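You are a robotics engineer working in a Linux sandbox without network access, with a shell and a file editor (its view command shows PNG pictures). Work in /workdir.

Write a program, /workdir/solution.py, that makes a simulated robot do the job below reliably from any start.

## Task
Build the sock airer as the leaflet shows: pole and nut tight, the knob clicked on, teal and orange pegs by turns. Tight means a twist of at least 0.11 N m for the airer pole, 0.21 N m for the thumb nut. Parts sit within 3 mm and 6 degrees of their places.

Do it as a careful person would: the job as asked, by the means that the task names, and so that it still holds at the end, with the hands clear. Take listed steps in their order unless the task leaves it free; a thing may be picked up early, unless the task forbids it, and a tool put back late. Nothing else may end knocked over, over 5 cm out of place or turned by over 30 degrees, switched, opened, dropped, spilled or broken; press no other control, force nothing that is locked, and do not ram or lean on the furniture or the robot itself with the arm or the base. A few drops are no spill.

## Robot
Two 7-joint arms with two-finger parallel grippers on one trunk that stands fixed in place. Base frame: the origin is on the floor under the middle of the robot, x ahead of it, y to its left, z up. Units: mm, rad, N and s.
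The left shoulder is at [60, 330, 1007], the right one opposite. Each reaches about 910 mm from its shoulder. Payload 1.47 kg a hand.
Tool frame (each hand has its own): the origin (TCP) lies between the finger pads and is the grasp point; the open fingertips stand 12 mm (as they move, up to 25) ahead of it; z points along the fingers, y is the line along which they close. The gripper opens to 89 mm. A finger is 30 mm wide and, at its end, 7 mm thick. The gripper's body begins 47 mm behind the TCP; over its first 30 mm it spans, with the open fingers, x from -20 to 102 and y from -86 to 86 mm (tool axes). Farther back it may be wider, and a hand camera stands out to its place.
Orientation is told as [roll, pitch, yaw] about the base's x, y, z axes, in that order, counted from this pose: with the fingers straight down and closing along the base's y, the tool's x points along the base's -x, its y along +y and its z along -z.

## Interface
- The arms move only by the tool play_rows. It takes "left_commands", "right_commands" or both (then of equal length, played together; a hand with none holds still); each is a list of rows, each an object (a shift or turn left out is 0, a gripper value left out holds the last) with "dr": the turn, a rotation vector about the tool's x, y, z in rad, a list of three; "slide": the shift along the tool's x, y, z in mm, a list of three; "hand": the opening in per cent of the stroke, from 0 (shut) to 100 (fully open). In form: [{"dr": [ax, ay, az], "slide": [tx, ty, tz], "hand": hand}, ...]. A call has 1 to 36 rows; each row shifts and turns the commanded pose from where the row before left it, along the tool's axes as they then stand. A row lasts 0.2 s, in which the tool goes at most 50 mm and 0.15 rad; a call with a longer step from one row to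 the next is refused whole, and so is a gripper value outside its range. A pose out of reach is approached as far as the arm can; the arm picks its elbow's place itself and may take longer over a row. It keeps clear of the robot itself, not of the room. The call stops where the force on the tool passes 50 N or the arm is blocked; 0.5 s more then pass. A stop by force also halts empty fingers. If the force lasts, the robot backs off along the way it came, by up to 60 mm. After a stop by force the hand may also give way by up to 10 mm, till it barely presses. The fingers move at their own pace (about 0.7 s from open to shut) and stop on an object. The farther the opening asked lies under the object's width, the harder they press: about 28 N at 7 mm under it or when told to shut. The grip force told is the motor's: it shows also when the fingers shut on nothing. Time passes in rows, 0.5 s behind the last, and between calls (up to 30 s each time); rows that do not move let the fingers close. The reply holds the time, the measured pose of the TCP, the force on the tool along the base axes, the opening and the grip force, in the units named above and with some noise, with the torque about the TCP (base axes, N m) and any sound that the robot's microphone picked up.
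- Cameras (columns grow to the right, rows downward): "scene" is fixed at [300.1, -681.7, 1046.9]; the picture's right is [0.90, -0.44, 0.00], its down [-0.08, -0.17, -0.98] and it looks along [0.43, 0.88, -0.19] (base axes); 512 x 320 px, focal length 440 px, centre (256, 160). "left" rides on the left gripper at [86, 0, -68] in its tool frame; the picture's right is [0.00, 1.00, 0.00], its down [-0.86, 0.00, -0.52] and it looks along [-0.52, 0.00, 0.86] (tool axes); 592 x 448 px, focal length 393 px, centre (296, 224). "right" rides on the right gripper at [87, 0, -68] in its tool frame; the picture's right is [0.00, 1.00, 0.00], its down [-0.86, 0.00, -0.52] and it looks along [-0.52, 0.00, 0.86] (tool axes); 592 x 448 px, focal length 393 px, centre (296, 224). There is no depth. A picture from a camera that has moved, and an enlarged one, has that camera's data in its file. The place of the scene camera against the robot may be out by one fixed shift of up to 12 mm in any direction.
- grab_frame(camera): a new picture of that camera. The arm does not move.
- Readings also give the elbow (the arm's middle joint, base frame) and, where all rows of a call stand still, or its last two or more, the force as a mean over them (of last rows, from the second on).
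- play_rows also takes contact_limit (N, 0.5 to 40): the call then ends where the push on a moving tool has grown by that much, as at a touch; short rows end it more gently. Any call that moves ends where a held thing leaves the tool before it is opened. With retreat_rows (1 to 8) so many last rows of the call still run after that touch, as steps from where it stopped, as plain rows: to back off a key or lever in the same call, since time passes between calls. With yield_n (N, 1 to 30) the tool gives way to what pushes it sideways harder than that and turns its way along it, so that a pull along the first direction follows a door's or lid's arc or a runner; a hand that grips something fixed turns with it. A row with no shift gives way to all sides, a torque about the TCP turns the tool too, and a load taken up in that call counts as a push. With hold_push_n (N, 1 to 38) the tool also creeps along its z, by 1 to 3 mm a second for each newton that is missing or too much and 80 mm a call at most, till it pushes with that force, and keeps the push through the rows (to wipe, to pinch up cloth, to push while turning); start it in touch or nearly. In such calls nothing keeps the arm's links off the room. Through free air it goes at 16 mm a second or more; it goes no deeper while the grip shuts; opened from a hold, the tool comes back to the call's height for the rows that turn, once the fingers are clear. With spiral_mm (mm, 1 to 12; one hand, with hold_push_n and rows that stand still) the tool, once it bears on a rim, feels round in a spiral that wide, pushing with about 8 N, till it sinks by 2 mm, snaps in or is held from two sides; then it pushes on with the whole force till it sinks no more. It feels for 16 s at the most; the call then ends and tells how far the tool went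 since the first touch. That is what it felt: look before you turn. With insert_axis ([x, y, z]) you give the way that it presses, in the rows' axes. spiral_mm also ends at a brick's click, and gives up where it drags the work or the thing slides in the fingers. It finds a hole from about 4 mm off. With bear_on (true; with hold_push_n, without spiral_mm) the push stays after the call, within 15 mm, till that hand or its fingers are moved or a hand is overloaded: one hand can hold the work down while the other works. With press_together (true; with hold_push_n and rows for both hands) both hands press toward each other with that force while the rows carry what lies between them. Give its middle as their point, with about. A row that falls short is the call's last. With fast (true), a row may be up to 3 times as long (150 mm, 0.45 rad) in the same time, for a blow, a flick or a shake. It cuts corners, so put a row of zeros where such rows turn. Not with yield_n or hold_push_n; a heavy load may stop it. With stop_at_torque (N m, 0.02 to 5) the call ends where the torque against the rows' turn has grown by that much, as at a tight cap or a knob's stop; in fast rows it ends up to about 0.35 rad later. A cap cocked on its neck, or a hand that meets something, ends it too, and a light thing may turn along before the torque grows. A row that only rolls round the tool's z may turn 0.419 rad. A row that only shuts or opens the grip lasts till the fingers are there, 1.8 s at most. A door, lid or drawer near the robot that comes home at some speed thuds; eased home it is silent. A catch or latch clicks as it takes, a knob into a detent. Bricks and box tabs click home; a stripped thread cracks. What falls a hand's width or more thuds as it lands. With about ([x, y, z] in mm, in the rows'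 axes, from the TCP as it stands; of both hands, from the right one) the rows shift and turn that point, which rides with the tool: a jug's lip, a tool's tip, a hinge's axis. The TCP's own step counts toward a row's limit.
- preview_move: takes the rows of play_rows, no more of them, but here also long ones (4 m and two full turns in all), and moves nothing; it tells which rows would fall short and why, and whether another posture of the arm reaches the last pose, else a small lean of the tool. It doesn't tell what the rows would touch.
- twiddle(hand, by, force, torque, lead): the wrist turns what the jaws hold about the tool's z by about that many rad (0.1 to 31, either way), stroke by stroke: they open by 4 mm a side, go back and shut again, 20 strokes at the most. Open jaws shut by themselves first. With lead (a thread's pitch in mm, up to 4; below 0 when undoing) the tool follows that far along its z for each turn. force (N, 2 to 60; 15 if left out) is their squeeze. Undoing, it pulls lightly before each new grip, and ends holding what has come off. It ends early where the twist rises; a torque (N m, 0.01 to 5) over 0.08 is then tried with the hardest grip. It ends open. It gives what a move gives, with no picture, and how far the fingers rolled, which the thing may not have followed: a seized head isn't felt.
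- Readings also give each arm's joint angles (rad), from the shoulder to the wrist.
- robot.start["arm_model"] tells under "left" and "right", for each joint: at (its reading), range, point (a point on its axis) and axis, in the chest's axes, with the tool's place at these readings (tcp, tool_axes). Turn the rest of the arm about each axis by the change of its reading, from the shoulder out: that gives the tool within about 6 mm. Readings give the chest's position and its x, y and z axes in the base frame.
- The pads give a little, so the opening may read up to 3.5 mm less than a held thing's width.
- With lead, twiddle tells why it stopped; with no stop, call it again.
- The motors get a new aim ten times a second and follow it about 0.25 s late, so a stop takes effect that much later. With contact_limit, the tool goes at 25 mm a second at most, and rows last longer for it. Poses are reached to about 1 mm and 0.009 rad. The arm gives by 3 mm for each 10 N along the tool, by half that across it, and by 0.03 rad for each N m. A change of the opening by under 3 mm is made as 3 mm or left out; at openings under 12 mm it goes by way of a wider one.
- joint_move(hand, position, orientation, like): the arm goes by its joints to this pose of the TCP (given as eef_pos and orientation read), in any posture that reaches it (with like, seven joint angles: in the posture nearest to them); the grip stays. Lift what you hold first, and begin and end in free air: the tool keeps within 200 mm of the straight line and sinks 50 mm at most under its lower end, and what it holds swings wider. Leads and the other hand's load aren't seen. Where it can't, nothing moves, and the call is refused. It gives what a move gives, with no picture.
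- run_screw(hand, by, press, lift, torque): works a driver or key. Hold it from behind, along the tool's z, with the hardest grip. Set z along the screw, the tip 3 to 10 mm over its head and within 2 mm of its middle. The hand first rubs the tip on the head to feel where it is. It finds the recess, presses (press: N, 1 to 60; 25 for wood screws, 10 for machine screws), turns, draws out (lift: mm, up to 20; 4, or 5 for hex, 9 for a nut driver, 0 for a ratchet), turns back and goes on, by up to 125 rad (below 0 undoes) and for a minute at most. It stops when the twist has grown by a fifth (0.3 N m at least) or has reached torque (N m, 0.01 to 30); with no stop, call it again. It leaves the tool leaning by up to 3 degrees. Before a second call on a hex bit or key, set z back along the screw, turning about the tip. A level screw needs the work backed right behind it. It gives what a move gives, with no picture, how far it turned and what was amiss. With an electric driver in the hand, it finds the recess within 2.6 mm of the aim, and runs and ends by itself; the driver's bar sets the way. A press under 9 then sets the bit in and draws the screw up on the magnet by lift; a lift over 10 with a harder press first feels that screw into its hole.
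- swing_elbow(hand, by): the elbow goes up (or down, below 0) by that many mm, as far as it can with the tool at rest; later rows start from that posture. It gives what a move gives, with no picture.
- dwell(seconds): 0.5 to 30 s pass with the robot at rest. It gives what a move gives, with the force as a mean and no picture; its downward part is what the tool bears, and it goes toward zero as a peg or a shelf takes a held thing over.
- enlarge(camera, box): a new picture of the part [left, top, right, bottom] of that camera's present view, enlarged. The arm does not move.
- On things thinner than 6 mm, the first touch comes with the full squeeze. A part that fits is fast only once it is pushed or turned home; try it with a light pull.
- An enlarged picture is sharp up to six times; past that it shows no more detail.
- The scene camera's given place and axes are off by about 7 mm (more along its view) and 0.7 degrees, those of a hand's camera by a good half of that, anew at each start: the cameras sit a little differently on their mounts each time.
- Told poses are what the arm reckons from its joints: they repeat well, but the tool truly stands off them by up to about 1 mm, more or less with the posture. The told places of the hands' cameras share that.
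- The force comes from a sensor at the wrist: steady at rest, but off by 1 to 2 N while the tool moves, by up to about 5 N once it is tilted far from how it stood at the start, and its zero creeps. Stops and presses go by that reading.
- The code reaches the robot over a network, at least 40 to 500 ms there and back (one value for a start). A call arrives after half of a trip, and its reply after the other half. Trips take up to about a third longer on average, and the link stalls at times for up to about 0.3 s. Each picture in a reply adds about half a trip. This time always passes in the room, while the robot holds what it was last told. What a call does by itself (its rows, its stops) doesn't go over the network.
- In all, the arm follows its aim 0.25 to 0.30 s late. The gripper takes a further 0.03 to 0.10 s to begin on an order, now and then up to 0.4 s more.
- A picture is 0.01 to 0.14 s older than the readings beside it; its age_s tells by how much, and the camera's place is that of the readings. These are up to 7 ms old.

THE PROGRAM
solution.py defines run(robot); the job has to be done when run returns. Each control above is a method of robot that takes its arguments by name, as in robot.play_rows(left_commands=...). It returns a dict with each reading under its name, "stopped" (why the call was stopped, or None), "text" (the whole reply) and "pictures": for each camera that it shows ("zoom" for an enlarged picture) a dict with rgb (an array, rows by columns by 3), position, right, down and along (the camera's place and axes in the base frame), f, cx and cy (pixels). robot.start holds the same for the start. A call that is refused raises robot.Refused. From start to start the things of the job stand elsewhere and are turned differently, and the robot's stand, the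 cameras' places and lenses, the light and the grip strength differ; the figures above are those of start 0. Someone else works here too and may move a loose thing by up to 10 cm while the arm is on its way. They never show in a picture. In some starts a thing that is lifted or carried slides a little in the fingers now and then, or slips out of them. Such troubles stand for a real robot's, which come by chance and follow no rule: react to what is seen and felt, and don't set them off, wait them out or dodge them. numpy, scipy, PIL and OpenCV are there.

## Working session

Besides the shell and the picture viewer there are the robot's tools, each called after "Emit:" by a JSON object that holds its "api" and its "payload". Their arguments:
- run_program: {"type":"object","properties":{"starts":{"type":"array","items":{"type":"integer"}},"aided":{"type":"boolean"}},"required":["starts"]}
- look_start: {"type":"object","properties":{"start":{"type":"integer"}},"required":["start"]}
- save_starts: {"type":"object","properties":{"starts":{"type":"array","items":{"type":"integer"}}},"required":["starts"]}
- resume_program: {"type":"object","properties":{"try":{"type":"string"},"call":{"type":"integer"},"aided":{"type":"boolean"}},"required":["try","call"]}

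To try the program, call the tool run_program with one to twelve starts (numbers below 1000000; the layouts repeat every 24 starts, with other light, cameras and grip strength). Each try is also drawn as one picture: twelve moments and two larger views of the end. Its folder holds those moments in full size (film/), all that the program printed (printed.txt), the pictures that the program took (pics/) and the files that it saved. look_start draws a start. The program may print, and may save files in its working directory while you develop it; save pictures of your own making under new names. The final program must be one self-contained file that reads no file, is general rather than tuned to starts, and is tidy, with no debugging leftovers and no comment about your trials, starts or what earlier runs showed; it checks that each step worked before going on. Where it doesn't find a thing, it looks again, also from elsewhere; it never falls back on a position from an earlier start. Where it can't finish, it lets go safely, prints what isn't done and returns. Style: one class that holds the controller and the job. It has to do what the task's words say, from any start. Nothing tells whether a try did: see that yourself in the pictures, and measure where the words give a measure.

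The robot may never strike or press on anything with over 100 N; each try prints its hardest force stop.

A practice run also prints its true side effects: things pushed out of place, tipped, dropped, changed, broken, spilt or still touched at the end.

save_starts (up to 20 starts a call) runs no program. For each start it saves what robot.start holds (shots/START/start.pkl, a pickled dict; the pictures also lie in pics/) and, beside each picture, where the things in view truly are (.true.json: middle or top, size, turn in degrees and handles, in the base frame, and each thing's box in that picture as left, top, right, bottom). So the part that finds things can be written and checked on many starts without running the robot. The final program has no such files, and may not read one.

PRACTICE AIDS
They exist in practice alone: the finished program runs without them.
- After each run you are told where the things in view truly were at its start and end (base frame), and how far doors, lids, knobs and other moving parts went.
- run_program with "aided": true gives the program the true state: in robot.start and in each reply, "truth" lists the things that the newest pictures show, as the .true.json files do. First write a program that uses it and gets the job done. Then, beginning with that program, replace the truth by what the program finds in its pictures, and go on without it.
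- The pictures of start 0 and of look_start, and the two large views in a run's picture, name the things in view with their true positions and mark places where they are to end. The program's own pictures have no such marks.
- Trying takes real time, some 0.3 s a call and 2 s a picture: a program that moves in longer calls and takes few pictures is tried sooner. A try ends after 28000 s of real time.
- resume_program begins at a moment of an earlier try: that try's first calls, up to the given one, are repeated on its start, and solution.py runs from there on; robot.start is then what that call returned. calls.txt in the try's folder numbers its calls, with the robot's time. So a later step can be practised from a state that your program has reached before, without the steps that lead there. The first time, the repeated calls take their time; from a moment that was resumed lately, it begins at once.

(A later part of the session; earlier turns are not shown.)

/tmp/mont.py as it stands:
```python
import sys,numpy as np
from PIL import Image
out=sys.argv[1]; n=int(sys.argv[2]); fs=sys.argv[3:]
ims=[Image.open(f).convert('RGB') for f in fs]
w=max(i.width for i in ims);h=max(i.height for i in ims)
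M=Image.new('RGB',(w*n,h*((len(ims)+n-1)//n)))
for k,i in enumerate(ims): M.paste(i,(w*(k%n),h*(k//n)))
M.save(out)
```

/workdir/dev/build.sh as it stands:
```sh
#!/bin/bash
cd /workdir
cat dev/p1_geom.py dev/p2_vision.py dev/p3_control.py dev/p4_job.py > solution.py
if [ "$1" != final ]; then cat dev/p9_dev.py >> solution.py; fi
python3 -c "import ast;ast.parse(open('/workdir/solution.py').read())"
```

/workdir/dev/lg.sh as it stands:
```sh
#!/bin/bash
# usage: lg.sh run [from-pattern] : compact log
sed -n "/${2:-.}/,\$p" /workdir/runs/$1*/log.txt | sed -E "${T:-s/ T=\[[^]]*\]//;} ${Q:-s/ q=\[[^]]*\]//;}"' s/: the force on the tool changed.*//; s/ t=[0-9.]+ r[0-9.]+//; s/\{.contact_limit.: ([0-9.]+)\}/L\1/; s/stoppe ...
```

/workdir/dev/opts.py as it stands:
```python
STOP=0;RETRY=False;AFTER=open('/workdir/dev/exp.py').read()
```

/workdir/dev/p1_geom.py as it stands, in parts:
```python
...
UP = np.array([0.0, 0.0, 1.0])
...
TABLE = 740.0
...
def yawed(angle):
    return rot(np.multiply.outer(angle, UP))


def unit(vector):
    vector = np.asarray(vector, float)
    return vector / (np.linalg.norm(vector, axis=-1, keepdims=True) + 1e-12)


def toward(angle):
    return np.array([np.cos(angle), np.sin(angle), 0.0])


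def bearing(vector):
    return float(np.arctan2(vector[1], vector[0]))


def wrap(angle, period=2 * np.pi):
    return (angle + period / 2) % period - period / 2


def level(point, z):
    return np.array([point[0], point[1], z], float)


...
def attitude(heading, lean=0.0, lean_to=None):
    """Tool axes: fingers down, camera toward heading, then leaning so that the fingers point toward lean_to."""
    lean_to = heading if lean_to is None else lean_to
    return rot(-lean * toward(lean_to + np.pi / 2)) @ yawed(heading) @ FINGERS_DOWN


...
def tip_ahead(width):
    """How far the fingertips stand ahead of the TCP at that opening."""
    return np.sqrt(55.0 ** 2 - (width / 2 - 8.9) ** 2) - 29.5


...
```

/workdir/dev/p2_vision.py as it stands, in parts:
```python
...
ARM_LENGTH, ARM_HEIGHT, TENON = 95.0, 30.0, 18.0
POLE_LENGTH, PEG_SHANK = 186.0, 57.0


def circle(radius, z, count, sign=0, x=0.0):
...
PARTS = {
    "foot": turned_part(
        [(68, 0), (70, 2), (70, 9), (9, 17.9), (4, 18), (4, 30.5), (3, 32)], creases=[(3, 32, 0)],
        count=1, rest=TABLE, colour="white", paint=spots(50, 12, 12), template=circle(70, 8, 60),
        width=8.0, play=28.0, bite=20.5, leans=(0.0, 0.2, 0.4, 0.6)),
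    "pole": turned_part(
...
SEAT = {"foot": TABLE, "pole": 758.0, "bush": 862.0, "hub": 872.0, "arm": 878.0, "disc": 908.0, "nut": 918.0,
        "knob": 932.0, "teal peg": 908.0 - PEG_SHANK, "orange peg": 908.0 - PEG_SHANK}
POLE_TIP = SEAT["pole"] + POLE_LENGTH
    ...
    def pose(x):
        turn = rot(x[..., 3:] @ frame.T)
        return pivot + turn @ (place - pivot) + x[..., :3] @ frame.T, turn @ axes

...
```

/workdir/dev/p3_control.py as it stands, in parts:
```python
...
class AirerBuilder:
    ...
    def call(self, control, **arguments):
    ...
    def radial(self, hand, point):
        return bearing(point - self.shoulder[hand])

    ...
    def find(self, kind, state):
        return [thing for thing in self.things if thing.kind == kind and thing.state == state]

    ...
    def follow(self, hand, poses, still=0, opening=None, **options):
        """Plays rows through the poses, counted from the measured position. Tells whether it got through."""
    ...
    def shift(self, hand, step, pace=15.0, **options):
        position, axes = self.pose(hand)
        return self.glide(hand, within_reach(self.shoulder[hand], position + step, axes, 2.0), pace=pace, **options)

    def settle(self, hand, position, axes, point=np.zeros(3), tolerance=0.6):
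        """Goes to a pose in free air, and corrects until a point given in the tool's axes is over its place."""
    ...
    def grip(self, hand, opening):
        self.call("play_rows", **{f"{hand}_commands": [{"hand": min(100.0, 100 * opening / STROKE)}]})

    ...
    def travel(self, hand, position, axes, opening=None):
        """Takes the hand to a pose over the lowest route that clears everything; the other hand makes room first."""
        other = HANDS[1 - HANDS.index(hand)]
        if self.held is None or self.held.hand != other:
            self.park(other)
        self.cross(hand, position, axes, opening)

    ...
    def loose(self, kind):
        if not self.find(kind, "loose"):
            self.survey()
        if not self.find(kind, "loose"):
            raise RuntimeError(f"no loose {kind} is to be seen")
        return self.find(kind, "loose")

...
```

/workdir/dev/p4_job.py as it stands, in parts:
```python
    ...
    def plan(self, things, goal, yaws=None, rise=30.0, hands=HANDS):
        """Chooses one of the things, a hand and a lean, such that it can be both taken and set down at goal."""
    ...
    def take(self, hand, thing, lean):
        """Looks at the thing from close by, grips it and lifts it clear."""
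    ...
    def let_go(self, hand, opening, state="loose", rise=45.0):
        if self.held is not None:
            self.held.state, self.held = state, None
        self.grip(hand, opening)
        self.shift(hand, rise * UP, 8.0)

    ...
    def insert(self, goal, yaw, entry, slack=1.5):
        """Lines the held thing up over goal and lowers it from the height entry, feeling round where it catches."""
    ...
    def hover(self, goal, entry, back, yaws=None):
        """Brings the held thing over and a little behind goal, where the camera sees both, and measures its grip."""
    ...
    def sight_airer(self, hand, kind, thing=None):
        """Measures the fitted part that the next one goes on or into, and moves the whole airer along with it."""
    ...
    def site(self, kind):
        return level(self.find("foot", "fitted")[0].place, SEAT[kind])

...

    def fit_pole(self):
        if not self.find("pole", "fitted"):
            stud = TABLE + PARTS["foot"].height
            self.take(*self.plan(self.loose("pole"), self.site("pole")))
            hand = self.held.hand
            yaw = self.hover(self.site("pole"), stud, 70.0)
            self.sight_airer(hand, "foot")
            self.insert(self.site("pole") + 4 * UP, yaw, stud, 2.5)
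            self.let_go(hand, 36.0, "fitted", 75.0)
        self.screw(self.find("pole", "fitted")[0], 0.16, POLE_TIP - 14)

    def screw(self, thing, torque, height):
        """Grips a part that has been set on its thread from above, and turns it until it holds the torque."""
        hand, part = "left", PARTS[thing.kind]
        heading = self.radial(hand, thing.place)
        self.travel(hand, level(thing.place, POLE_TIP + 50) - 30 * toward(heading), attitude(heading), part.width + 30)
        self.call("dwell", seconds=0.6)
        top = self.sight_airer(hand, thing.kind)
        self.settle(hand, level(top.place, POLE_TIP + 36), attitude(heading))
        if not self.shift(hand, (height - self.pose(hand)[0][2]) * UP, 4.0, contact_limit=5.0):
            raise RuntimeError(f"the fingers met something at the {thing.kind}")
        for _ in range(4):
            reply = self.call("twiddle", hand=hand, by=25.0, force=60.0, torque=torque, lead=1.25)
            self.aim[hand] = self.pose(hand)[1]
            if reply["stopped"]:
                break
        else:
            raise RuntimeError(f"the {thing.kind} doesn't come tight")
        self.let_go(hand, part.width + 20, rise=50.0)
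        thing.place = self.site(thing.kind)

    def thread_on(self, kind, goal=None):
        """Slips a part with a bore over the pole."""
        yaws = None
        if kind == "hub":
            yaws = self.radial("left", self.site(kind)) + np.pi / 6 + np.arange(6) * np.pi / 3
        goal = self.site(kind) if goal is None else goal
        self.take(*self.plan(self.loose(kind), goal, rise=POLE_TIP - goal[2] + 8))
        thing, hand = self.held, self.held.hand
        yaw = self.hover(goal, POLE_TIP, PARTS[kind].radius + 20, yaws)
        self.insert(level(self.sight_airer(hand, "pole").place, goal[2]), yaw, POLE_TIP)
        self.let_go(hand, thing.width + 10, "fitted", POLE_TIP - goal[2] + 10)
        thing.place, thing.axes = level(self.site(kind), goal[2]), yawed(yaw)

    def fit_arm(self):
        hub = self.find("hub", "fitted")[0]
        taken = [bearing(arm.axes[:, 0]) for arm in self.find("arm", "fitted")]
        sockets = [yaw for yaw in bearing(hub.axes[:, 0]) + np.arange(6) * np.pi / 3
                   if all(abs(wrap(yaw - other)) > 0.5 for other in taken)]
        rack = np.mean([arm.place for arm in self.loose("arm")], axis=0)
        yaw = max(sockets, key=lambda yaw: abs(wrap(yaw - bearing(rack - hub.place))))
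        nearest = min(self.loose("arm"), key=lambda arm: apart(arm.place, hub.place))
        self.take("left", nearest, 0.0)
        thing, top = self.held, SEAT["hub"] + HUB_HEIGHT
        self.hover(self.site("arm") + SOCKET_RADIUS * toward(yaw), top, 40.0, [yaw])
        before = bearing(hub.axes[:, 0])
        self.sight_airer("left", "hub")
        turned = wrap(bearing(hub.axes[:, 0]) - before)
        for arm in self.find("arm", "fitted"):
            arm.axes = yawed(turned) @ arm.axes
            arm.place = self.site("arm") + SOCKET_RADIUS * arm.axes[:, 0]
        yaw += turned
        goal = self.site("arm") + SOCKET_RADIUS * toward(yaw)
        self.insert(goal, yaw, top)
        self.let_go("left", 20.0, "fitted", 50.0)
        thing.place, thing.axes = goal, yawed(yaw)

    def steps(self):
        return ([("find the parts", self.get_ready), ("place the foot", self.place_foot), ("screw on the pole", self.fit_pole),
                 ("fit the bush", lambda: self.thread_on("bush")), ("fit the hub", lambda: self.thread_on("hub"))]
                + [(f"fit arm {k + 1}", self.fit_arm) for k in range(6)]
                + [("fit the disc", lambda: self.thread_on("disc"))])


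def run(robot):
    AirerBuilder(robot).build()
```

```bash
cd /workdir && python3 - <<'EOF'
p='dev/p4_job.py'; s=open(p).read()
a=s.index('    def fit_pole(self):'); b=s.index('    def thread_on(self')
s=s[:a]+'''    def fit_pole(self):
        if not self.find("pole", "fitted"):
            stud = TABLE + PARTS["foot"].height
            self.take(*self.plan(self.loose("pole"), self.site("pole")))
            hand = self.held.hand
            yaw = self.hover(self.site("pole"), stud, 70.0)
            self.sight_airer(hand, "foot")
            self.insert(self.site("pole") + THREAD * UP, yaw, stud, 2.5)
            self.let_go(hand, 36.0, "fitted", 75.0)
        self.screw("pole", POLE_TIP - 14, [0.06] * 3)
        self.tighten_pole()

    def screw(self, kind, height, torques):
        """Grips a part that sits on its thread from above, and turns it until it holds one of the torques."""
        hand, thing = "left", self.find(kind, "fitted")[0]
        axes = attitude(self.radial(hand, thing.place))
        self.travel(hand, level(thing.place, POLE_TIP + 50) - 30 * axes[:, 0], axes, PARTS[kind].width + 30)
        self.call("dwell", seconds=0.6)
        self.settle(hand, level(self.sight_airer(hand, kind).place, POLE_TIP + 36), axes)
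        if not self.shift(hand, (height - self.pose(hand)[0][2]) * UP, 4.0, contact_limit=5.0):
            raise RuntimeError(f"the fingers met something at the {kind}")
        for torque in torques:
            reply = self.call("twiddle", hand=hand, by=25.0, force=60.0, torque=torque, lead=PITCH)
            self.aim[hand] = self.pose(hand)[1]
            if "rose to the torque" in reply["text"]:
                break
        else:
            raise RuntimeError(f"the {kind} doesn't come tight")
        self.let_go(hand, PARTS[kind].width + 20, rise=50.0)
        thing.place = self.site(kind)

    def tighten_pole(self):
        """Swings the hand round the pole's thick part, where the pads hold more twist, and tries that it stands firm."""
        hand, position = "left", level(self.site("pole"), 845.0)
        axes = attitude(self.radial(hand, position), 1.15)

        def turn(angle, pace, **options):
            self.grip(hand, 0.0)
            here = self.pose(hand)[0]
            turns = yawed(-np.arange(pace, angle, pace))
            went = self.follow(hand, [(here, turned @ self.aim[hand]) for turned in turns], **options)
            self.grip(hand, 36.0)
            return went

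        self.travel(hand, position - 65 * axes[:, 2], axes, 45.0)
        for _ in range(3):
            self.settle(hand, position, axes)
            turn(0.46, 0.03)
            self.settle(hand, position, axes)
            firm = not turn(0.15, 0.01, stop_at_torque=0.15)
            if firm:
                break
        self.shift(hand, -65 * self.pose(hand)[1][:, 2])
        if not firm:
            raise RuntimeError("the pole doesn't come tight")

'''+s[b:]
a=s.index('    def thread_on(self'); b=s.index('    def fit_arm(self')
s=s[:a]+'''    def thread_on(self, kind, above=0.0, slack=1.5):
        """Slips a part with a bore over the pole, down to so far above its seat."""
        yaws = None
        if kind == "hub":
            yaws = self.radial("left", self.site(kind)) + np.pi / 6 + np.arange(6) * np.pi / 3
        goal = self.site(kind) + above * UP
        self.take(*self.plan(self.loose(kind), goal, rise=POLE_TIP - goal[2] + 8))
        thing, hand = self.held, self.held.hand
        yaw = self.hover(goal, POLE_TIP, PARTS[kind].radius + 20, yaws)
        self.insert(level(self.sight_airer(hand, "pole").place, goal[2]), yaw, POLE_TIP, slack)
        self.let_go(hand, thing.width + 10, "fitted", POLE_TIP - goal[2] + 10)
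        thing.place, thing.axes = level(self.site(kind), goal[2]), yawed(yaw)

'''+s[b:]
a=s.index('    def steps(self'); b=s.index('def run(robot)')
s=s[:a]+'''    def fit_nut(self):
        if not self.find("nut", "fitted"):
            self.thread_on("nut", THREAD, 2.5)
        self.screw("nut", SEAT["nut"] + THREAD + 3 + tip_ahead(PARTS["nut"].width), [0.27, 0.27, 0.25, 0.24])

    def steps(self):
        return ([("find the parts", self.get_ready), ("place the foot", self.place_foot), ("screw on the pole", self.fit_pole),
                 ("fit the bush", lambda: self.thread_on("bush")), ("fit the hub", lambda: self.thread_on("hub"))]
                + [(f"fit arm {k + 1}", self.fit_arm) for k in range(6)]
                + [("fit the disc", lambda: self.thread_on("disc")), ("screw on the nut", self.fit_nut)])


'''+s[b:]
open(p,'w').write(s)
p='dev/p2_vision.py'; s=open(p).read()
s=s.replace("POLE_LENGTH, PEG_SHANK = 186.0, 57.0\n","POLE_LENGTH, PEG_SHANK = 186.0, 57.0\nPITCH, THREAD = 1.25, 4.0  # of both threads: the rise of a turn, and how far above its seat a part begins to bite\n")
open(p,'w').write(s)
EOF
echo "STOP=7;RETRY=False;AFTER=''" > dev/opts.py; dev/build.sh
```

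```text
(no output)
```

Emit:
{"api": "resume_program", "payload": {"try": "012_start4", "call": 74}}

```text
start 4: the program ran to its end; ended at 537 s after 119 calls; force stops 0; side effects: none; picture: runs/021_start4/film.png
truly, at the start (base frame, mm): airer foot middle [714.0, 235.0, 756.0], turned -98.0 degrees; bearing bush middle [824.0, -127.0, 753.0], turned -96.0 degrees; airer hub middle [660.0, 46.0, 752.0], turned -112.0 degrees; airer arm middle [574.0, 493.0, 762.0], turned -95.0 degrees; dolly peg middle [644.0, -147.0, 781.0], turned -58.0 degrees; airer arm middle [616.0, 489.0, 762.0], turned -95.0 degrees; dolly peg middle [665.0, -181.0, 781.0], turned -58.0 degrees; airer arm middle [657.0, 485.0, 762.0], turned -95.0 degrees; dolly peg middle [686.0, -215.0, 781.0], turned -58.0 degrees; airer arm middle [699.0, 481.0, 762.0], turned -95.0 degrees; dolly peg middle [678.0, -126.0, 781.0], turned -58.0 degrees; airer arm middle [741.0, 478.0, 762.0], turned -95.0 degrees; dolly peg middle [699.0, -160.0, 781.0], turned -58.0 degrees; airer arm middle [783.0, 474.0, 762.0], turned -95.0 degrees; dolly peg middle [720.0, -194.0, 781.0], turned -58.0 degrees; clamp disc middle [831.0, -62.0, 753.0], turned -96.0 degrees
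truly, at the end (base frame, mm): airer foot middle [600.0, 210.0, 756.0], turned -102.0 degrees; bearing bush middle [600.0, 210.0, 868.0], turned -101.0 degrees; airer hub middle [600.0, 209.0, 885.0], turned -101.0 degrees; airer arm middle [574.0, 493.0, 762.0], turned -95.0 degrees; airer arm middle [586.0, 140.0, 890.0], turned -101.0 degrees; airer arm middle [533.0, 187.0, 890.0], turned -161.0 degrees; airer arm middle [699.0, 481.0, 762.0], turned -95.0 degrees; airer arm middle [741.0, 478.0, 762.0], turned -95.0 degrees; airer arm middle [783.0, 474.0, 762.0], turned -95.0 degrees; dolly peg middle [720.0, -194.0, 781.0], turned -58.0 degrees; clamp disc middle [831.0, -62.0, 753.0], turned -97.0 degrees; airer pole middle [600.0, 210.0, 851.0], turned -62.0 degrees; thumb nut middle [549.0, 30.0, 747.0], turned -112.0 degrees; top knob middle [585.0, -67.0, 755.0], turned -101.0 degrees; arm rest middle [680.0, 499.0, 752.0], turned -95.0 degrees; peg block middle [682.0, -171.0, 758.0], turned -58.0 degrees
/workdir/runs/012_start4/ck_182.8_599.9_-500.0.pkl 0.09880000000002273
CHECK step 3 call 115 t=355.7
CHECK step 4 call 136 t=409.8
CHECK step 5 call 156 t=462.1
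CHECK step 6 call 173 t=498.8
CHECK step 7 call 193 t=536.7
real 256 cpu 3
```

```bash
cd /workdir && Q=";" dev/lg.sh 021 '^#9[0-9]'
```

```text
#90 play_10 r p=[597.0, 206.7, 911.6] F=[-1.9, -0.6, 1.1] w=10.0 q=[0.8 0.7 0.0 1.5 -0.0 0.3 0.0] held=[599.81 210.44 760.66] L6.0 
#91 play_1 r p=[597.1, 206.6, 910.6] F=[-0.4, -0.1, 0.2] w=36.0 q=[0.8 0.7 0.0 1.5 -0.0 0.3 0.0] 
#92 play_10 r p=[597.2, 206.3, 986.0] F=[-0.3, 0.2, 0.3] w=36.0 q=[0.8 0.6 -0.0 1.4 0.0 0.5 -0.0] 
#93 play_28 r p=[400.4, -500.2, 1058.8] F=[-0.4, 0.0, 0.0] w=36.0 q=[0.2 -0.7 -0.6 2.4 -0.4 1.1 0.3] 
#94 play_16 l p=[573.0, 219.6, 991.2] F=[-0.1, -0.5, 0.1] w=40.4 q=[0.7 0.2 -0.5 1.8 0.1 1.2 -0.1] 
 FIT #96 pole sup=0.91 at [599.82 210.25 760.66] d=[ 0.01 -0.19 0. ] turn=[0. 0. 0.] z=[-1.13 -3.1 ]
#97 play_4 l p=[599.6, 209.7, 979.8] F=[0.2, -0.3, 0.0] w=40.4 q=[0.7 0.3 -0.6 1.7 0.2 1.2 -0.1] 
#98 play_13 l p=[599.4, 210.8, 929.8] F=[-0.4, -0.3, 0.0] w=40.4 q=[0.7 0.4 -0.6 1.8 0.2 1.1 -0.1] L5.0 
#99 twidd0 l p=[599.8, 209.5, 926.8] F=[0.1, -0.5, -0.4] w=16.0 q=[-0.0 0.3 0.3 1.8 -0.1 1.1 -2.5] {'by': 25.0, 'torque': 0.06} fingers rolled: 18.326 strokes: 7
#100 twidd0 l p=[599.9, 209.4, 926.8] F=[0.4, -0.4, -0.5] w=16.0 q=[0.3 0.3 -0.1 1.8 0.0 1.1 0.3] {'by': 25.0, 'torque': 0.06} fingers rolled: 0.017 strokes: 2 stopped: the twist at the wrist rose to 
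#101 play_1 l p=[599.9, 209.4, 926.8] F=[0.2, -0.4, -0.3] w=30.0 q=[0.3 0.3 -0.1 1.8 0.0 1.1 0.3] 
#102 play_7 l p=[599.6, 209.8, 977.1] F=[0.1, -0.3, -0.3] w=30.0 q=[0.3 0.3 -0.1 1.7 0.0 1.2 0.3] 
#103 play_22 l p=[542.2, 221.9, 870.6] F=[1.0, 0.0, 2.6] w=45.2 q=[-0.4 0.6 0.7 2.7 0.1 -1.2 -0.4] 
#104 play_6 l p=[600.2, 210.6, 845.0] F=[1.2, 0.3, 2.9] w=45.2 q=[-0.4 0.7 0.6 2.5 0.1 -1.1 -0.5] 
#105 play_3 l p=[600.3, 209.9, 844.9] F=[0.9, 0.3, 2.9] w=45.2 q=[-0.4 0.7 0.6 2.5 0.1 -1.1 -0.5] 
#106 play_1 l p=[600.2, 209.7, 844.9] F=[0.8, -0.5, 3.0] w=17.6 q=[-0.4 0.7 0.6 2.5 0.1 -1.1 -0.5] 
#107 play_15 l p=[599.9, 209.7, 844.9] F=[-0.2, -0.9, 2.3] w=17.2 q=[-0.7 0.8 0.7 2.4 -0.7 -0.8 -0.3] 
#108 play_1 l p=[600.1, 210.0, 844.8] F=[0.1, -0.3, 2.2] w=36.4 q=[-0.8 0.8 0.7 2.4 -0.7 -0.8 -0.3] 
#109 play_8 l p=[599.4, 209.2, 845.2] F=[0.7, 0.0, 2.9] w=36.4 q=[-0.4 0.7 0.6 2.5 0.1 -1.1 -0.5] 
#110 play_3 l p=[600.4, 210.1, 845.3] F=[1.1, 0.1, 3.0] w=36.4 q=[-0.4 0.7 0.6 2.5 0.1 -1.1 -0.5] 
#111 play_1 l p=[600.3, 209.7, 845.4] F=[1.1, -0.9, 2.9] w=17.2 q=[-0.4 0.7 0.6 2.5 0.1 -1.1 -0.5] 
#112 play_14 l p=[600.3, 209.7, 845.4] F=[0.4, -0.5, 3.7] w=17.2 q=[-0.4 0.7 0.6 2.5 0.1 -1.1 -0.5] stop 3: the torque grew by the amount asked; the commanded pose is now the measured one
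#113 play_1 l p=[600.3, 209.8, 845.4] F=[1.1, 0.2, 2.8] w=36.4 q=[-0.4 0.7 0.6 2.5 0.1 -1.1 -0.5] 
#114 play_5 l p=[542.4, 222.6, 871.4] F=[1.3, 0.1, 3.3] w=36.4 q=[-0.4 0.6 0.7 2.7 0.1 -1.2 -0.4] 
CHECK step 3 call 115
STEP fit the bush
 TAKE right bush [ 824. -126. 748.] 0.6
#116 play_24 l p=[399.1, 499.7, 1060.7] F=[0.6, 0.0, 0.2] w=36.4 q=[0.4 -0.8 -0.6 2.4 -0.5 1.2 0.4] 
#117 play_27 r p=[822.7, -129.3, 857.0] F=[-0.6, -0.1, 0.0] w=88.4 q=[0.4 1.0 -0.3 1.0 0.9 0.8 -1.2] 
 FIT #118 bush sup=0.93 at [ 823.78 -126.66 748. ] d=[-0.22 -0.66 0. ] turn=[0. 0. 0.] z=[0. 0.]
#119 play_1 r p=[822.7, -129.3, 857.0] F=[-0.7, 0.0, 0.1] w=46.0 q=[0.4 1.0 -0.3 1.0 0.9 0.8 -1.2] 
#120 play_6 r p=[821.6, -129.8, 794.9] F=[-0.4, 0.0, 0.2] w=46.0 q=[0.3 1.1 -0.3 1.0 1.0 0.7 -1.2] 
#121 play_6 r p=[821.6, -129.8, 779.8] F=[-0.4, -0.1, 0.1] w=46.0 q=[0.3 1.1 -0.3 1.0 1.0 0.7 -1.3] L5.0 
#122 play_1 r p=[821.6, -129.8, 780.1] F=[-0.3, -0.1, 0.4] w=32.0 q=[0.3 1.1 -0.3 1.0 1.0 0.7 -1.3] 
#123 play_5 r p=[821.4, -129.5, 808.0] F=[-0.5, -0.2, -0.1] w=32.0 q=[0.4 1.1 -0.3 1.0 1.0 0.7 -1.2] held=[ 823.58 -126.36 775.9 ] 
#124 play_28 r p=[571.6, 181.5, 985.5] F=[-0.5, -0.1, 0.0] w=32.0 q=[1.3 0.6 -0.6 1.6 0.5 0.5 -0.3] held=[574.1 184.6 953.42] 
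 FIT #126 bush sup=0.96 at [574.32 184.3 953.46] d=[ 0.22 -0.2 0.05] turn=[ 0.96 -2.25 -0.64] z=[-5.77 -4.51]
 FIT #127 pole sup=0.81 at [599.99 210.76 758. ] d=[0.09 0.9 0. ] turn=[0. 0. 0.] z=[-1.13 -3.1 ]
#128 play_2 r p=[597.4, 208.4, 985.0] F=[-0.4, -0.7, -0.2] w=32.0 q=[1.2 0.7 -0.5 1.3 0.5 0.6 -0.3] held=[600.12 211.3 952.96] 
#129 play_3 r p=[598.0, 206.9, 980.3] F=[-0.6, -0.2, 0.0] w=32.0 q=[1.2 0.7 -0.5 1.4 0.6 0.6 -0.3] held=[600.72 209.8 948.26] 
#130 play_3 r p=[597.2, 208.7, 979.1] F=[-0.4, -0.3, -0.2] w=32.0 q=[1.2 0.7 -0.5 1.4 0.6 0.6 -0.3] held=[599.92 211.6 947.06] 
#131 play_3 r p=[596.8, 207.6, 979.3] F=[-0.5, -0.2, -0.1] w=32.0 q=[1.2 0.7 -0.5 1.4 0.6 0.6 -0.3] held=[599.52 210.5 947.26] 
#132 play_32 r p=[597.1, 207.4, 931.1] F=[-0.6, 0.0, 0.1] w=32.0 q=[1.2 0.7 -0.5 1.4 0.6 0.5 -0.4] held=[599.82 210.3 899.06] L6.0 
#133 play_27 r p=[597.6, 207.4, 895.4] F=[-2.0, -1.4, 4.9] w=32.0 q=[1.1 0.8 -0.5 1.4 0.7 0.4 -0.4] held=[600.35 210.32 863.37] L6.0 
#134 play_1 r p=[597.6, 207.3, 895.2] F=[-0.3, -0.3, 0.2] w=41.6 q=[1.1 0.8 -0.5 1.4 0.7 0.4 -0.4] 
#135 play_12 r p=[596.9, 207.4, 983.7] F=[-0.5, -0.3, 0.1] w=41.6 q=[1.2 0.7 -0.5 1.4 0.5 0.6 -0.3] 
CHECK step 4 call 136
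STEP fit the hub
 TAKE left hub [660. 46. 740.] 0.6
#137 play_28 r p=[398.9, -499.6, 1057.9] F=[-0.2, -0.1, -0.1] w=41.6 q=[0.8 -1.0 -0.8 2.3 -0.8 1.4 0.6] 
#138 play_26 l p=[659.0, 47.8, 845.3] F=[0.4, 0.2, 1.4] w=88.8 q=[0.6 0.5 -0.2 1.9 0.5 0.1 -0.4] 
 FIT #139 hub sup=1.00 at [660.67 46.2 740. ] d=[0.67 0.2 0. ] turn=[ 0. 0. -71.05] z=[0. 0.]
#140 play_1 l p=[659.1, 47.7, 845.6] F=[0.6, 0.1, 1.4] w=72.8 q=[0.6 0.5 -0.2 1.9 0.5 0.1 -0.4] 
#141 play_5 l p=[659.5, 46.7, 795.4] F=[0.4, -0.1, 0.9] w=72.8 q=[0.5 0.7 -0.0 1.9 0.6 -0.0 -0.5] 
#142 play_9 l p=[659.4, 47.0, 770.3] F=[0.7, 0.3, 1.4] w=72.8 q=[0.5 0.7 0.0 1.9 0.6 -0.1 -0.5] L5.0 
#143 play_1 l p=[659.3, 46.6, 770.7] F=[0.9, 0.3, 1.3] w=58.8 q=[0.5 0.7 0.0 1.9 0.6 -0.1 -0.5] 
#144 play_5 l p=[659.3, 47.0, 798.6] F=[0.2, 0.1, 0.6] w=58.8 q=[0.6 0.6 -0.0 1.9 0.6 -0.0 -0.5] held=[660.67 46.6 767.9 ] 
#145 play_25 l p=[550.1, 224.1, 984.2] F=[0.8, 0.4, 0.8] w=58.8 q=[0.8 -0.3 -0.6 2.5 -0.3 0.3 0.1] held=[551.54 223.78 953.5 ] 
 FIT #147 hub sup=0.95 at [551.41 223.54 953.62] d=[-0.3 -0.25 -0.08] turn=[-1.4 1.72 -1.26] z=[-1.06 6.41]
 FIT #148 pole sup=0.93 at [600.04 210.29 758. ] d=[ 0.05 -0.47 0. ] turn=[0. 0. 0.] z=[-1.13 -3.1 ]
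#149 play_3 l p=[598.6, 210.6, 984.9] F=[0.9, -0.1, 1.1] w=58.8 q=[0.9 -0.1 -0.7 2.3 -0.0 0.3 -0.0] held=[599.87 210.15 954.12] 
#150 play_3 l p=[599.5, 211.0, 977.6] F=[0.5, 0.2, 0.5] w=58.8 q=[0.9 -0.1 -0.7 2.3 0.0 0.3 -0.1] held=[600.78 210.58 946.82] 
#151 play_3 l p=[598.4, 210.6, 977.7] F=[0.4, 0.0, 0.9] w=58.8 q=[0.9 -0.1 -0.7 2.3 -0.0 0.3 -0.1] held=[599.67 210.15 946.92] 
#152 play_32 l p=[598.6, 210.4, 930.6] F=[0.0, 0.6, 0.8] w=58.8 q=[0.9 0.1 -0.7 2.4 0.4 0.1 -0.3] held=[599.88 209.98 899.82] L6.0 
#153 play_20 l p=[599.3, 209.9, 903.6] F=[0.7, 0.1, 1.8] w=58.8 q=[0.8 0.1 -0.5 2.4 0.7 0.1 -0.6] held=[600.57 209.45 872.82] L6.0 stop 20
#154 play_1 l p=[598.3, 209.8, 903.7] F=[0.8, -0.1, 1.0] w=68.8 q=[0.8 0.1 -0.5 2.4 0.6 0.1 -0.6] 
#155 play_11 l p=[598.3, 210.2, 986.2] F=[0.3, 0.3, 1.4] w=68.8 q=[0.9 -0.1 -0.7 2.3 -0.0 0.3 -0.0] 
CHECK step 5 call 156
STEP fit arm 1
 TAKE left arm [622. 538. 747.] 0.0
#157 play_33 l p=[618.4, 511.2, 866.3] F=[0.2, 0.0, 0.5] w=88.8 q=[0.3 0.6 -0.7 1.7 0.5 1.0 0.9] 
 FIT #158 arm sup=0.88 at [620.24 539.23 747. ] d=[-1.76 1.23 0. ] turn=[ 0. 0. 24.72] z=[0. 0.]
#159 play_1 l p=[618.5, 511.3, 866.5] F=[-0.1, 0.1, 0.0] w=23.6 q=[0.3 0.6 -0.8 1.7 0.5 1.0 0.9] 
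#160 play_5 l p=[617.7, 514.0, 810.0] F=[0.0, -0.2, -0.1] w=23.6 q=[0.3 0.7 -0.7 1.7 0.5 0.9 0.8] 
#161 play_6 l p=[618.2, 513.9, 792.8] F=[0.0, -0.2, 0.1] w=23.6 q=[0.2 0.7 -0.7 1.7 0.6 0.9 0.8] L5.0 
#162 play_1 l p=[618.1, 513.8, 792.7] F=[0.3, 0.0, -0.3] w=10.0 q=[0.2 0.7 -0.7 1.7 0.6 0.9 0.8] 
#163 play_5 l p=[618.4, 514.1, 821.3] F=[-0.1, 0.1, -0.4] w=10.0 q=[0.3 0.7 -0.7 1.7 0.5 1.0 0.8] held=[620.58 540.05 775.96] 
#164 play_33 l p=[581.2, 126.5, 961.3] F=[0.6, -0.4, 0.0] w=10.0 q=[0.9 0.4 -0.7 1.7 0.2 1.2 1.6] held=[586.67 152.01 915.99] 
 FIT #166 arm sup=0.86 at [586.68 151.25 914.23] d=[-0.09 -0.87 -1.86] turn=[ 8.12 -5.91 -0.01] z=[ -6.33 -10.08]
 FIT #167 hub sup=0.98 at [600.08 209.69 872. ] d=[ 0.04 -0.6 0. ] turn=[0. 0. 0.11] z=[0. 0.]
#168 play_3 l p=[591.1, 166.3, 962.1] F=[0.3, -0.3, -0.2] w=10.0 q=[0.9 0.4 -0.7 1.7 0.2 1.2 1.5] held=[596.3 190.4 914.63] 
#169 play_3 l p=[590.1, 165.7, 946.5] F=[0.3, -0.2, -0.6] w=10.0 q=[0.9 0.4 -0.7 1.7 0.3 1.1 1.5] held=[595.3 189.8 899.03] 
#170 play_16 l p=[590.7, 165.2, 924.6] F=[-0.8, -0.4, 3.1] w=10.0 q=[0.9 0.4 -0.7 1.7 0.3 1.1 1.5] held=[595.91 189.35 877.15] L6.0 
#171 play_1 l p=[590.7, 165.4, 923.1] F=[-0.2, -0.5, -0.1] w=20.0 q=[0.9 0.4 -0.7 1.7 0.3 1.1 1.5] 
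#172 play_7 l p=[590.6, 165.5, 972.7] F=[-0.4, 0.3, -0.2] w=20.0 q=[0.9 0.3 -0.7 1.7 0.2 1.2 1.5] 
CHECK step 6 call 173
STEP fit arm 2
 TAKE left arm [662. 536. 747.] 0.0
#174 play_19 l p=[659.4, 510.4, 867.5] F=[-0.2, 0.0, 0.1] w=88.8 q=[0.2 0.7 -0.7 1.4 0.5 1.1 0.9] 
 FIT #175 arm sup=0.88 at [662.1 535.42 747. ] d=[ 0.1 -0.58 0. ] turn=[ 0. 0. -14.98] z=[0. 0.]
#176 play_1 l p=[659.5, 510.1, 867.3] F=[-0.1, 0.2, 0.0] w=23.6 q=[0.2 0.7 -0.7 1.4 0.5 1.1 0.9] 
#177 play_5 l p=[660.1, 509.7, 810.6] F=[-0.2, 0.1, 0.1] w=23.6 q=[0.2 0.8 -0.7 1.5 0.6 1.0 0.9] 
#178 play_7 l p=[660.2, 509.8, 792.3] F=[-0.3, 0.0, 0.1] w=23.6 q=[0.2 0.8 -0.6 1.5 0.6 1.0 0.9] L5.0 
#179 play_1 l p=[660.2, 509.8, 792.3] F=[-0.4, 0.1, 0.5] w=10.0 q=[0.2 0.8 -0.6 1.5 0.6 1.0 0.9] 
#180 play_5 l p=[660.0, 509.5, 820.2] F=[0.1, 0.1, -0.8] w=10.0 q=[0.2 0.8 -0.7 1.5 0.5 1.0 0.9] held=[662.26 535.36 774.81] 
#181 play_29 l p=[517.9, 183.7, 961.7] F=[-0.2, -0.1, 0.0] w=10.0 q=[0.8 0.0 -0.5 2.0 0.0 1.1 0.6] held=[542.63 191.58 916.31] 
 FIT #183 arm sup=0.95 at [543.43 192.02 917.36] d=[0.7 0.44 0.95] turn=[ 7.82 -30.74 0. ] z=[-29.78 -7.52]
 FIT #184 hub sup=0.96 at [599.7 209.45 872. ] d=[-0.38 -0.24 0. ] turn=[ 0. 0. 19.62] z=[0. 0.]
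#185 play_3 l p=[557.3, 194.5, 962.3] F=[-0.1, -0.1, -0.7] w=10.0 q=[0.7 0.2 -0.5 1.8 0.1 1.2 0.5] held=[581.28 202.78 917.05] 
#186 play_3 l p=[556.8, 195.1, 944.4] F=[-0.2, 0.1, -0.3] w=10.0 q=[0.8 0.2 -0.6 1.9 0.1 1.1 0.5] held=[580.73 203.37 899.13] 
#187 play_16 l p=[557.1, 194.6, 930.3] F=[0.6, 0.5, -0.5] w=10.0 q=[0.8 0.2 -0.5 1.9 0.2 1.1 0.5] held=[581.09 202.84 885.05] L6.0 stop 14
#188 play_1 l p=[557.0, 194.8, 932.7] F=[-0.1, 0.0, -0.7] w=10.0 q=[0.8 0.2 -0.5 1.9 0.2 1.1 0.5] held=[580.98 203.08 887.45] 
#189 play_1 l p=[556.9, 195.6, 932.8] F=[0.2, -0.4, -1.0] w=10.0 q=[0.8 0.2 -0.5 1.9 0.2 1.1 0.5] held=[580.89 203.84 887.55] 
#190 play_8 l p=[557.6, 195.3, 924.6] F=[-1.5, 0.1, 4.4] w=10.0 q=[0.8 0.2 -0.5 1.9 0.2 1.1 0.5] held=[581.78 203.56 879.46] L6.0 
#191 play_1 l p=[557.4, 195.4, 924.5] F=[-0.2, -0.2, -0.1] w=20.0 q=[0.8 0.2 -0.5 1.9 0.2 1.1 0.5] 
#192 play_7 l p=[557.0, 196.0, 971.9] F=[0.0, -0.3, -0.1] w=20.0 q=[0.8 0.2 -0.5 1.8 0.1 1.2 0.5] 
CHECK step 7 call 193
```

View /workdir/runs/021_start4/film.png

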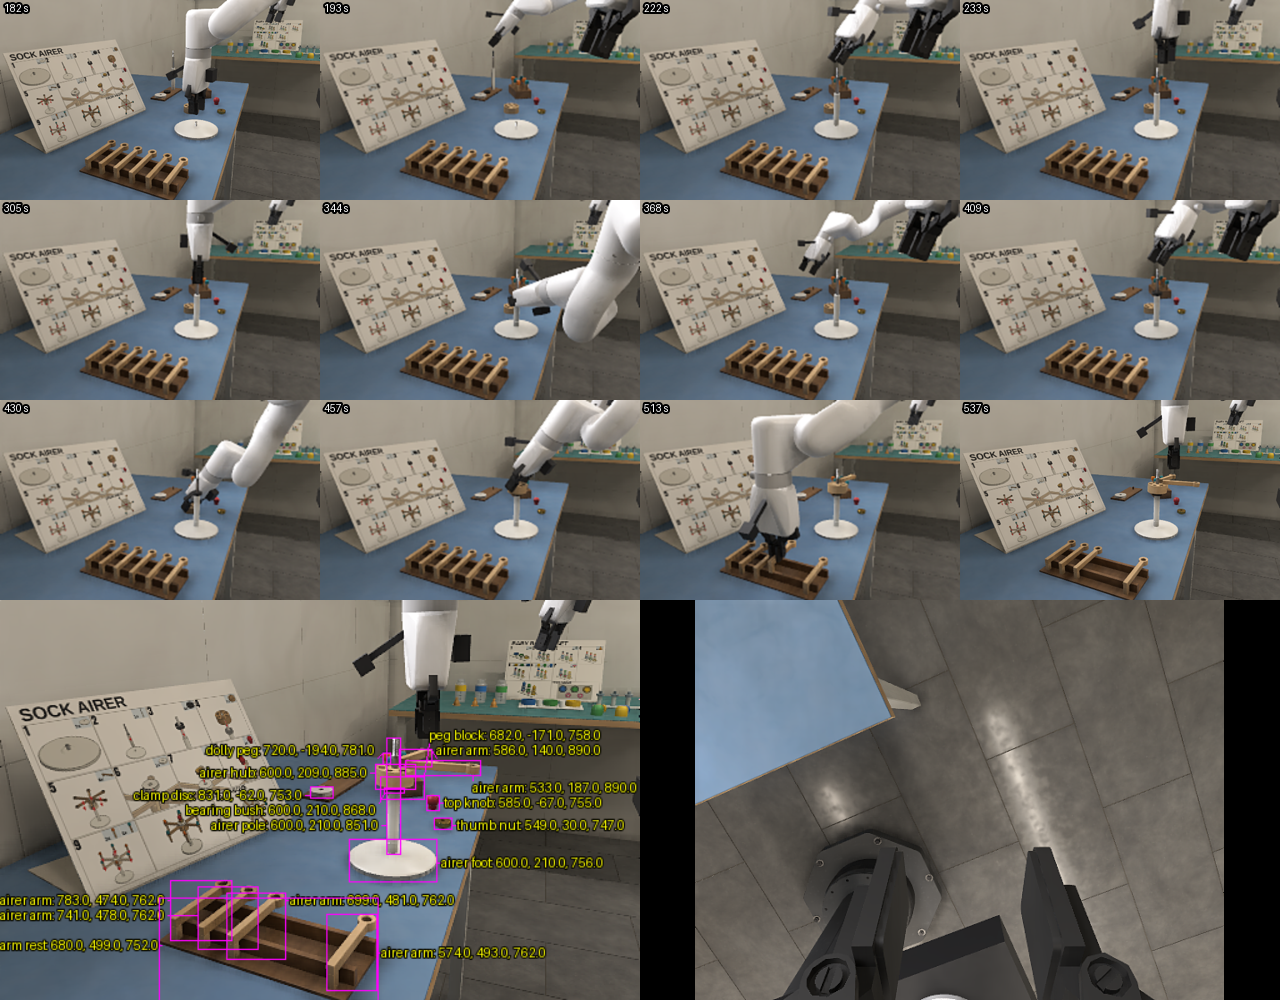

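```bash
cd /workdir && python3 - <<'EOF'
p='dev/p4_job.py'; s=open(p).read()
s=s.replace('''        rack = np.mean([arm.place for arm in self.loose("arm")], axis=0)
        yaw = max(sockets, key=lambda yaw: abs(wrap(yaw - bearing(rack - hub.place))))
''','''        imbalance = sum(map(toward, taken), 0.1 * unit(self.loose("arm")[0].place - hub.place))
        yaw = min(sockets, key=lambda yaw: toward(yaw) @ imbalance)
''')
open(p,'w').write(s)
EOF
echo "STOP=13;RETRY=False;AFTER=''" > dev/opts.py; dev/build.sh
```

```text
(no output)
```

Emit:
{"api": "resume_program", "payload": {"try": "021_start4", "call": 156}}

```text
start 4: the program ran to its end; ended at 689 s after 125 calls; force stops 0; side effects: airer arm4 is still touched; picture: runs/022_start4/film.png
truly, at the start (base frame, mm): airer foot middle [714.0, 235.0, 756.0], turned -98.0 degrees; bearing bush middle [824.0, -127.0, 753.0], turned -96.0 degrees; airer hub middle [660.0, 46.0, 752.0], turned -112.0 degrees; airer arm middle [574.0, 493.0, 762.0], turned -95.0 degrees; dolly peg middle [644.0, -147.0, 781.0], turned -58.0 degrees; airer arm middle [616.0, 489.0, 762.0], turned -95.0 degrees; dolly peg middle [665.0, -181.0, 781.0], turned -58.0 degrees; airer arm middle [657.0, 485.0, 762.0], turned -95.0 degrees; dolly peg middle [686.0, -215.0, 781.0], turned -58.0 degrees; airer arm middle [699.0, 481.0, 762.0], turned -95.0 degrees; dolly peg middle [678.0, -126.0, 781.0], turned -58.0 degrees; airer arm middle [741.0, 478.0, 762.0], turned -95.0 degrees; dolly peg middle [699.0, -160.0, 781.0], turned -58.0 degrees; airer arm middle [783.0, 474.0, 762.0], turned -95.0 degrees; dolly peg middle [720.0, -194.0, 781.0], turned -58.0 degrees; clamp disc middle [831.0,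 -62.0, 753.0], turned -96.0 degrees
truly, at the end (base frame, mm): airer foot middle [600.0, 210.0, 756.0], turned -102.0 degrees; bearing bush middle [600.0, 210.0, 868.0], turned -107.0 degrees; airer hub middle [600.0, 210.0, 885.0], turned -104.0 degrees; airer arm middle [651.0, 161.0, 892.0], turned -44.0 degrees; airer arm middle [583.0, 142.0, 892.0], turned -104.0 degrees; airer arm middle [618.0, 279.0, 892.0], turned 76.0 degrees; airer arm middle [550.0, 260.0, 892.0], turned 136.0 degrees; airer arm middle [533.0, 190.0, 895.0], turned -163.0 degrees; airer arm middle [783.0, 474.0, 762.0], turned -95.0 degrees; clamp disc middle [831.0, -62.0, 753.0], turned -97.0 degrees; airer pole middle [600.0, 210.0, 851.0], turned -62.0 degrees; thumb nut middle [549.0, 30.0, 747.0], turned -112.0 degrees; top knob middle [585.0, -67.0, 755.0], turned -101.0 degrees; arm rest middle [680.0, 499.0, 752.0], turned -95.0 degrees; peg block middle [682.0, -171.0, 758.0], turned -58.0 degrees; leaflet middle [982.0, 268.0, 873.0], turned -106.0 degrees
/workdir/runs/021_start4/ck_462.1_598.3_-499.4.pkl 0.2979000000000114
CHECK step 6 call 174 t=500.1
CHECK step 7 call 192 t=537.0
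CHECK step 8 call 210 t=575.5
CHECK step 9 call 229 t=612.8
Traceback (most recent call last):
  File "solution.py", line 1233, in run
    DEV.attempt(name, step) if RETRY else step()
                                          ~~~~^^
  File "solution.py", line 1146, in fit_arm
    self.insert(goal, yaw, top)
    ~~~~~~~~~~~^^^^^^^^^^^^^^^^
  File "solution.py", line 967, in insert
    raise RuntimeError(f"the {thing.kind} doesn't go home")
RuntimeError: the arm doesn't go home

real 334 cpu 2
```

```bash
cd /workdir && Q=";" dev/lg.sh 022 | grep -E "STEP|FIT|L6|Error|twidd|TAKE|stop" | cut -c1-190
```

```text
STEP fit arm 1
 TAKE left arm [622. 538. 747.] 0.0
 FIT #158 arm sup=0.87 at [620.4 539.05 747. ] d=[-1.6 1.05 0. ] turn=[ 0. 0. 24.86] z=[0. 0.]
 FIT #166 arm sup=0.88 at [588.19 151.95 914.74] d=[ 0.17 0.28 -1.4 ] turn=[ 6.28 -3.53 0.01] z=[-5.48 -5.85]
 FIT #167 hub sup=0.98 at [600.07 209.76 872. ] d=[ 0.04 -0.53 0. ] turn=[0. 0. 0.46] z=[0. 0.]
#171 play_16 l p=[590.6, 164.6, 924.6] F=[-0.7, -0.4, 3.2] w=10.0 q=[0.9 0.4 -0.6 1.7 0.3 1.1 1.5] held=[596.33 189.95 877.65] L6.0 
STEP fit arm 2
 TAKE left arm [662. 536. 747.] 0.0
 FIT #176 arm sup=0.90 at [662.09 535.57 747. ] d=[ 0.09 -0.43 0. ] turn=[ 0. 0. -15.17] z=[0. 0.]
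 FIT #185 arm sup=0.91 at [613.32 268.13 915.58] d=[ 0.04 -0.37 -0.81] turn=[-5.5 5.26 -0.02] z=[3.74 7.89]
 FIT #186 hub sup=0.75 at [600.52 209.41 872. ] d=[ 0.44 -0.35 0. ] turn=[0. 0. 2.6] z=[0. 0.]
#189 play_16 l p=[610.7, 255.2, 924.2] F=[-0.9, 0.4, 3.2] w=10.0 q=[0.3 0.3 -0.2 1.8 0.1 1.1 -1.7] held=[605.62 229.43 877.98] L6.0 
STEP fit arm 3
 TAKE left arm [578. 542. 747.] 0.0
 FIT #195 arm sup=0.91 at [578.66 543.02 747. ] d=[0.66 1.02 0. ] turn=[ 0. 0. -14.92] z=[0. 0.]
 FIT #203 arm sup=0.83 at [645.09 169.18 916.91] d=[0.13 0.15 0.25] turn=[ 2.1 -1.06 0.01] z=[-3.55 5.56]
 FIT #204 hub sup=1.00 at [600.33 209.58 872. ] d=[-0.18 0.17 0. ] turn=[ 0. 0. -18.59] z=[0. 0.]
#207 play_16 l p=[633.6, 177.8, 924.3] F=[-1.0, 0.0, 4.4] w=10.0 q=[0.8 0.5 -0.7 1.6 0.3 1.2 2.4] held=[614.75 195.85 879.25] L6.0 
STEP fit arm 4
 TAKE left arm [706. 532. 747.] 0.0
 FIT #212 arm sup=0.89 at [703.8 531.76 747. ] d=[-2.2 -0.24 0. ] turn=[ 0. 0. 24.36] z=[0. 0.]
 FIT #221 arm sup=0.94 at [557.01 251.06 915.81] d=[ 0.23 0.24 -0.03] turn=[ 0.8 -1.94 0. ] z=[-1.94 -0.8 ]
 FIT #222 hub sup=0.88 at [600.47 209.99 872. ] d=[0.14 0.41 0. ] turn=[0. 0. 5.79] z=[0. 0.]
#226 play_16 l p=[566.9, 241.3, 923.8] F=[-2.1, 0.6, 4.9] w=10.0 q=[0.4 0.2 -0.2 1.9 0.0 1.0 -0.6] held=[586.21 223.67 878.49] L6.0 
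STEP fit arm 5
 TAKE left arm [744. 528. 747.] 0.0
 FIT #231 arm sup=0.96 at [745.62 527.95 747. ] d=[ 1.62 -0.05 0. ] turn=[ 0. 0. -14.28] z=[0. 0.]
 FIT #239 arm sup=0.97 at [544.35 193.03 917.36] d=[1.38 0.02 1.83] turn=[-12.93 -30.52 0.14] z=[-27.3 16.03]
 FIT #240 hub sup=0.92 at [600.38 210.2 872. ] d=[-0.09 0.21 0. ] turn=[0. 0. 3.32] z=[0. 0.]
#245 play_16 l p=[556.6, 195.9, 923.8] F=[0.1, -0.2, 0.1] w=10.0 q=[0.6 0.2 -0.3 1.9 0.1 1.1 0.5] held=[581.76 204.16 879.76] L6.0 stop 16
#248 play_4 l p=[556.9, 196.6, 924.3] F=[-0.2, -0.3, 0.5] w=10.0 q=[0.6 0.2 -0.3 1.9 0.1 1.1 0.5] held=[581.79 204.71 880.08] L6.0 stop 4
#251 play_5 l p=[556.3, 197.0, 924.3] F=[-0.3, -0.5, 1.0] w=10.0 q=[0.6 0.2 -0.3 1.9 0.1 1.1 0.5] held=[581.19 205.11 880.08] L6.0 stop 5
#254 play_4 l p=[555.7, 196.3, 924.0] F=[0.5, 0.5, 4.7] w=10.0 q=[0.6 0.2 -0.3 1.9 0.1 1.1 0.5] held=[580.88 204.51 879.96] L6.0 
#257 play_3 l p=[555.9, 196.1, 923.9] F=[0.4, 0.2, 0.4] w=10.0 q=[0.6 0.2 -0.3 1.9 0.1 1.1 0.5] held=[581.15 204.38 879.91] L6.0 stop 3
#260 play_4 l p=[556.2, 194.9, 923.9] F=[-0.1, 0.8, 4.5] w=10.0 q=[0.6 0.2 -0.3 1.9 0.1 1.1 0.5] held=[581.3 203.07 879.81] L6.0 
#263 play_3 l p=[556.5, 194.9, 924.0] F=[0.0, 1.0, 0.8] w=10.0 q=[0.5 0.2 -0.3 1.9 0.1 1.1 0.5] held=[581.45 203.12 879.83] L6.0 stop 3
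#266 play_5 l p=[556.6, 197.0, 924.2] F=[-0.1, -1.0, 0.8] w=10.0 q=[0.5 0.2 -0.3 1.9 0.1 1.1 0.5] held=[581.58 205.11 880.03] L6.0 stop 5
#269 play_4 l p=[555.6, 196.6, 923.9] F=[1.1, -0.1, 4.4] w=10.0 q=[0.5 0.2 -0.3 1.9 0.1 1.1 0.5] held=[580.8 204.73 879.86] L6.0 
#272 play_3 l p=[555.5, 196.1, 923.9] F=[2.8, 0.2, 0.0] w=10.0 q=[0.5 0.2 -0.3 1.9 0.1 1.1 0.5] held=[580.7 204.25 879.86] L6.0 stop 3
#275 play_4 l p=[555.9, 194.5, 923.9] F=[1.4, 1.6, 4.5] w=10.0 q=[0.6 0.2 -0.3 1.9 0.1 1.1 0.5] held=[581.09 203.12 879.94] L6.0 
#278 play_3 l p=[556.6, 194.4, 924.0] F=[-0.1, 0.7, 1.0] w=10.0 q=[0.5 0.2 -0.3 1.9 0.1 1.1 0.5] held=[581.5 202.77 879.83] L6.0 stop 3
#281 play_4 l p=[557.2, 196.8, 924.3] F=[-0.9, -0.9, 0.2] w=10.0 q=[0.5 0.2 -0.3 1.9 0.1 1.1 0.5] held=[581.99 205.21 880.08] L6.0 stop 4
 raise RuntimeError(f"the {thing.kind} doesn't go home")
RuntimeError: the arm doesn't go home
```

```bash
cd /workdir/runs/022* && python3 /tmp/mont.py /tmp/m.png 3 fit_0166_arm.jpg fit_0185_arm.jpg fit_0239_arm.jpg fit_0186_hub.jpg fit_0222_hub.jpg fit_0240_hub.jpg
```

```text
(no output)
```

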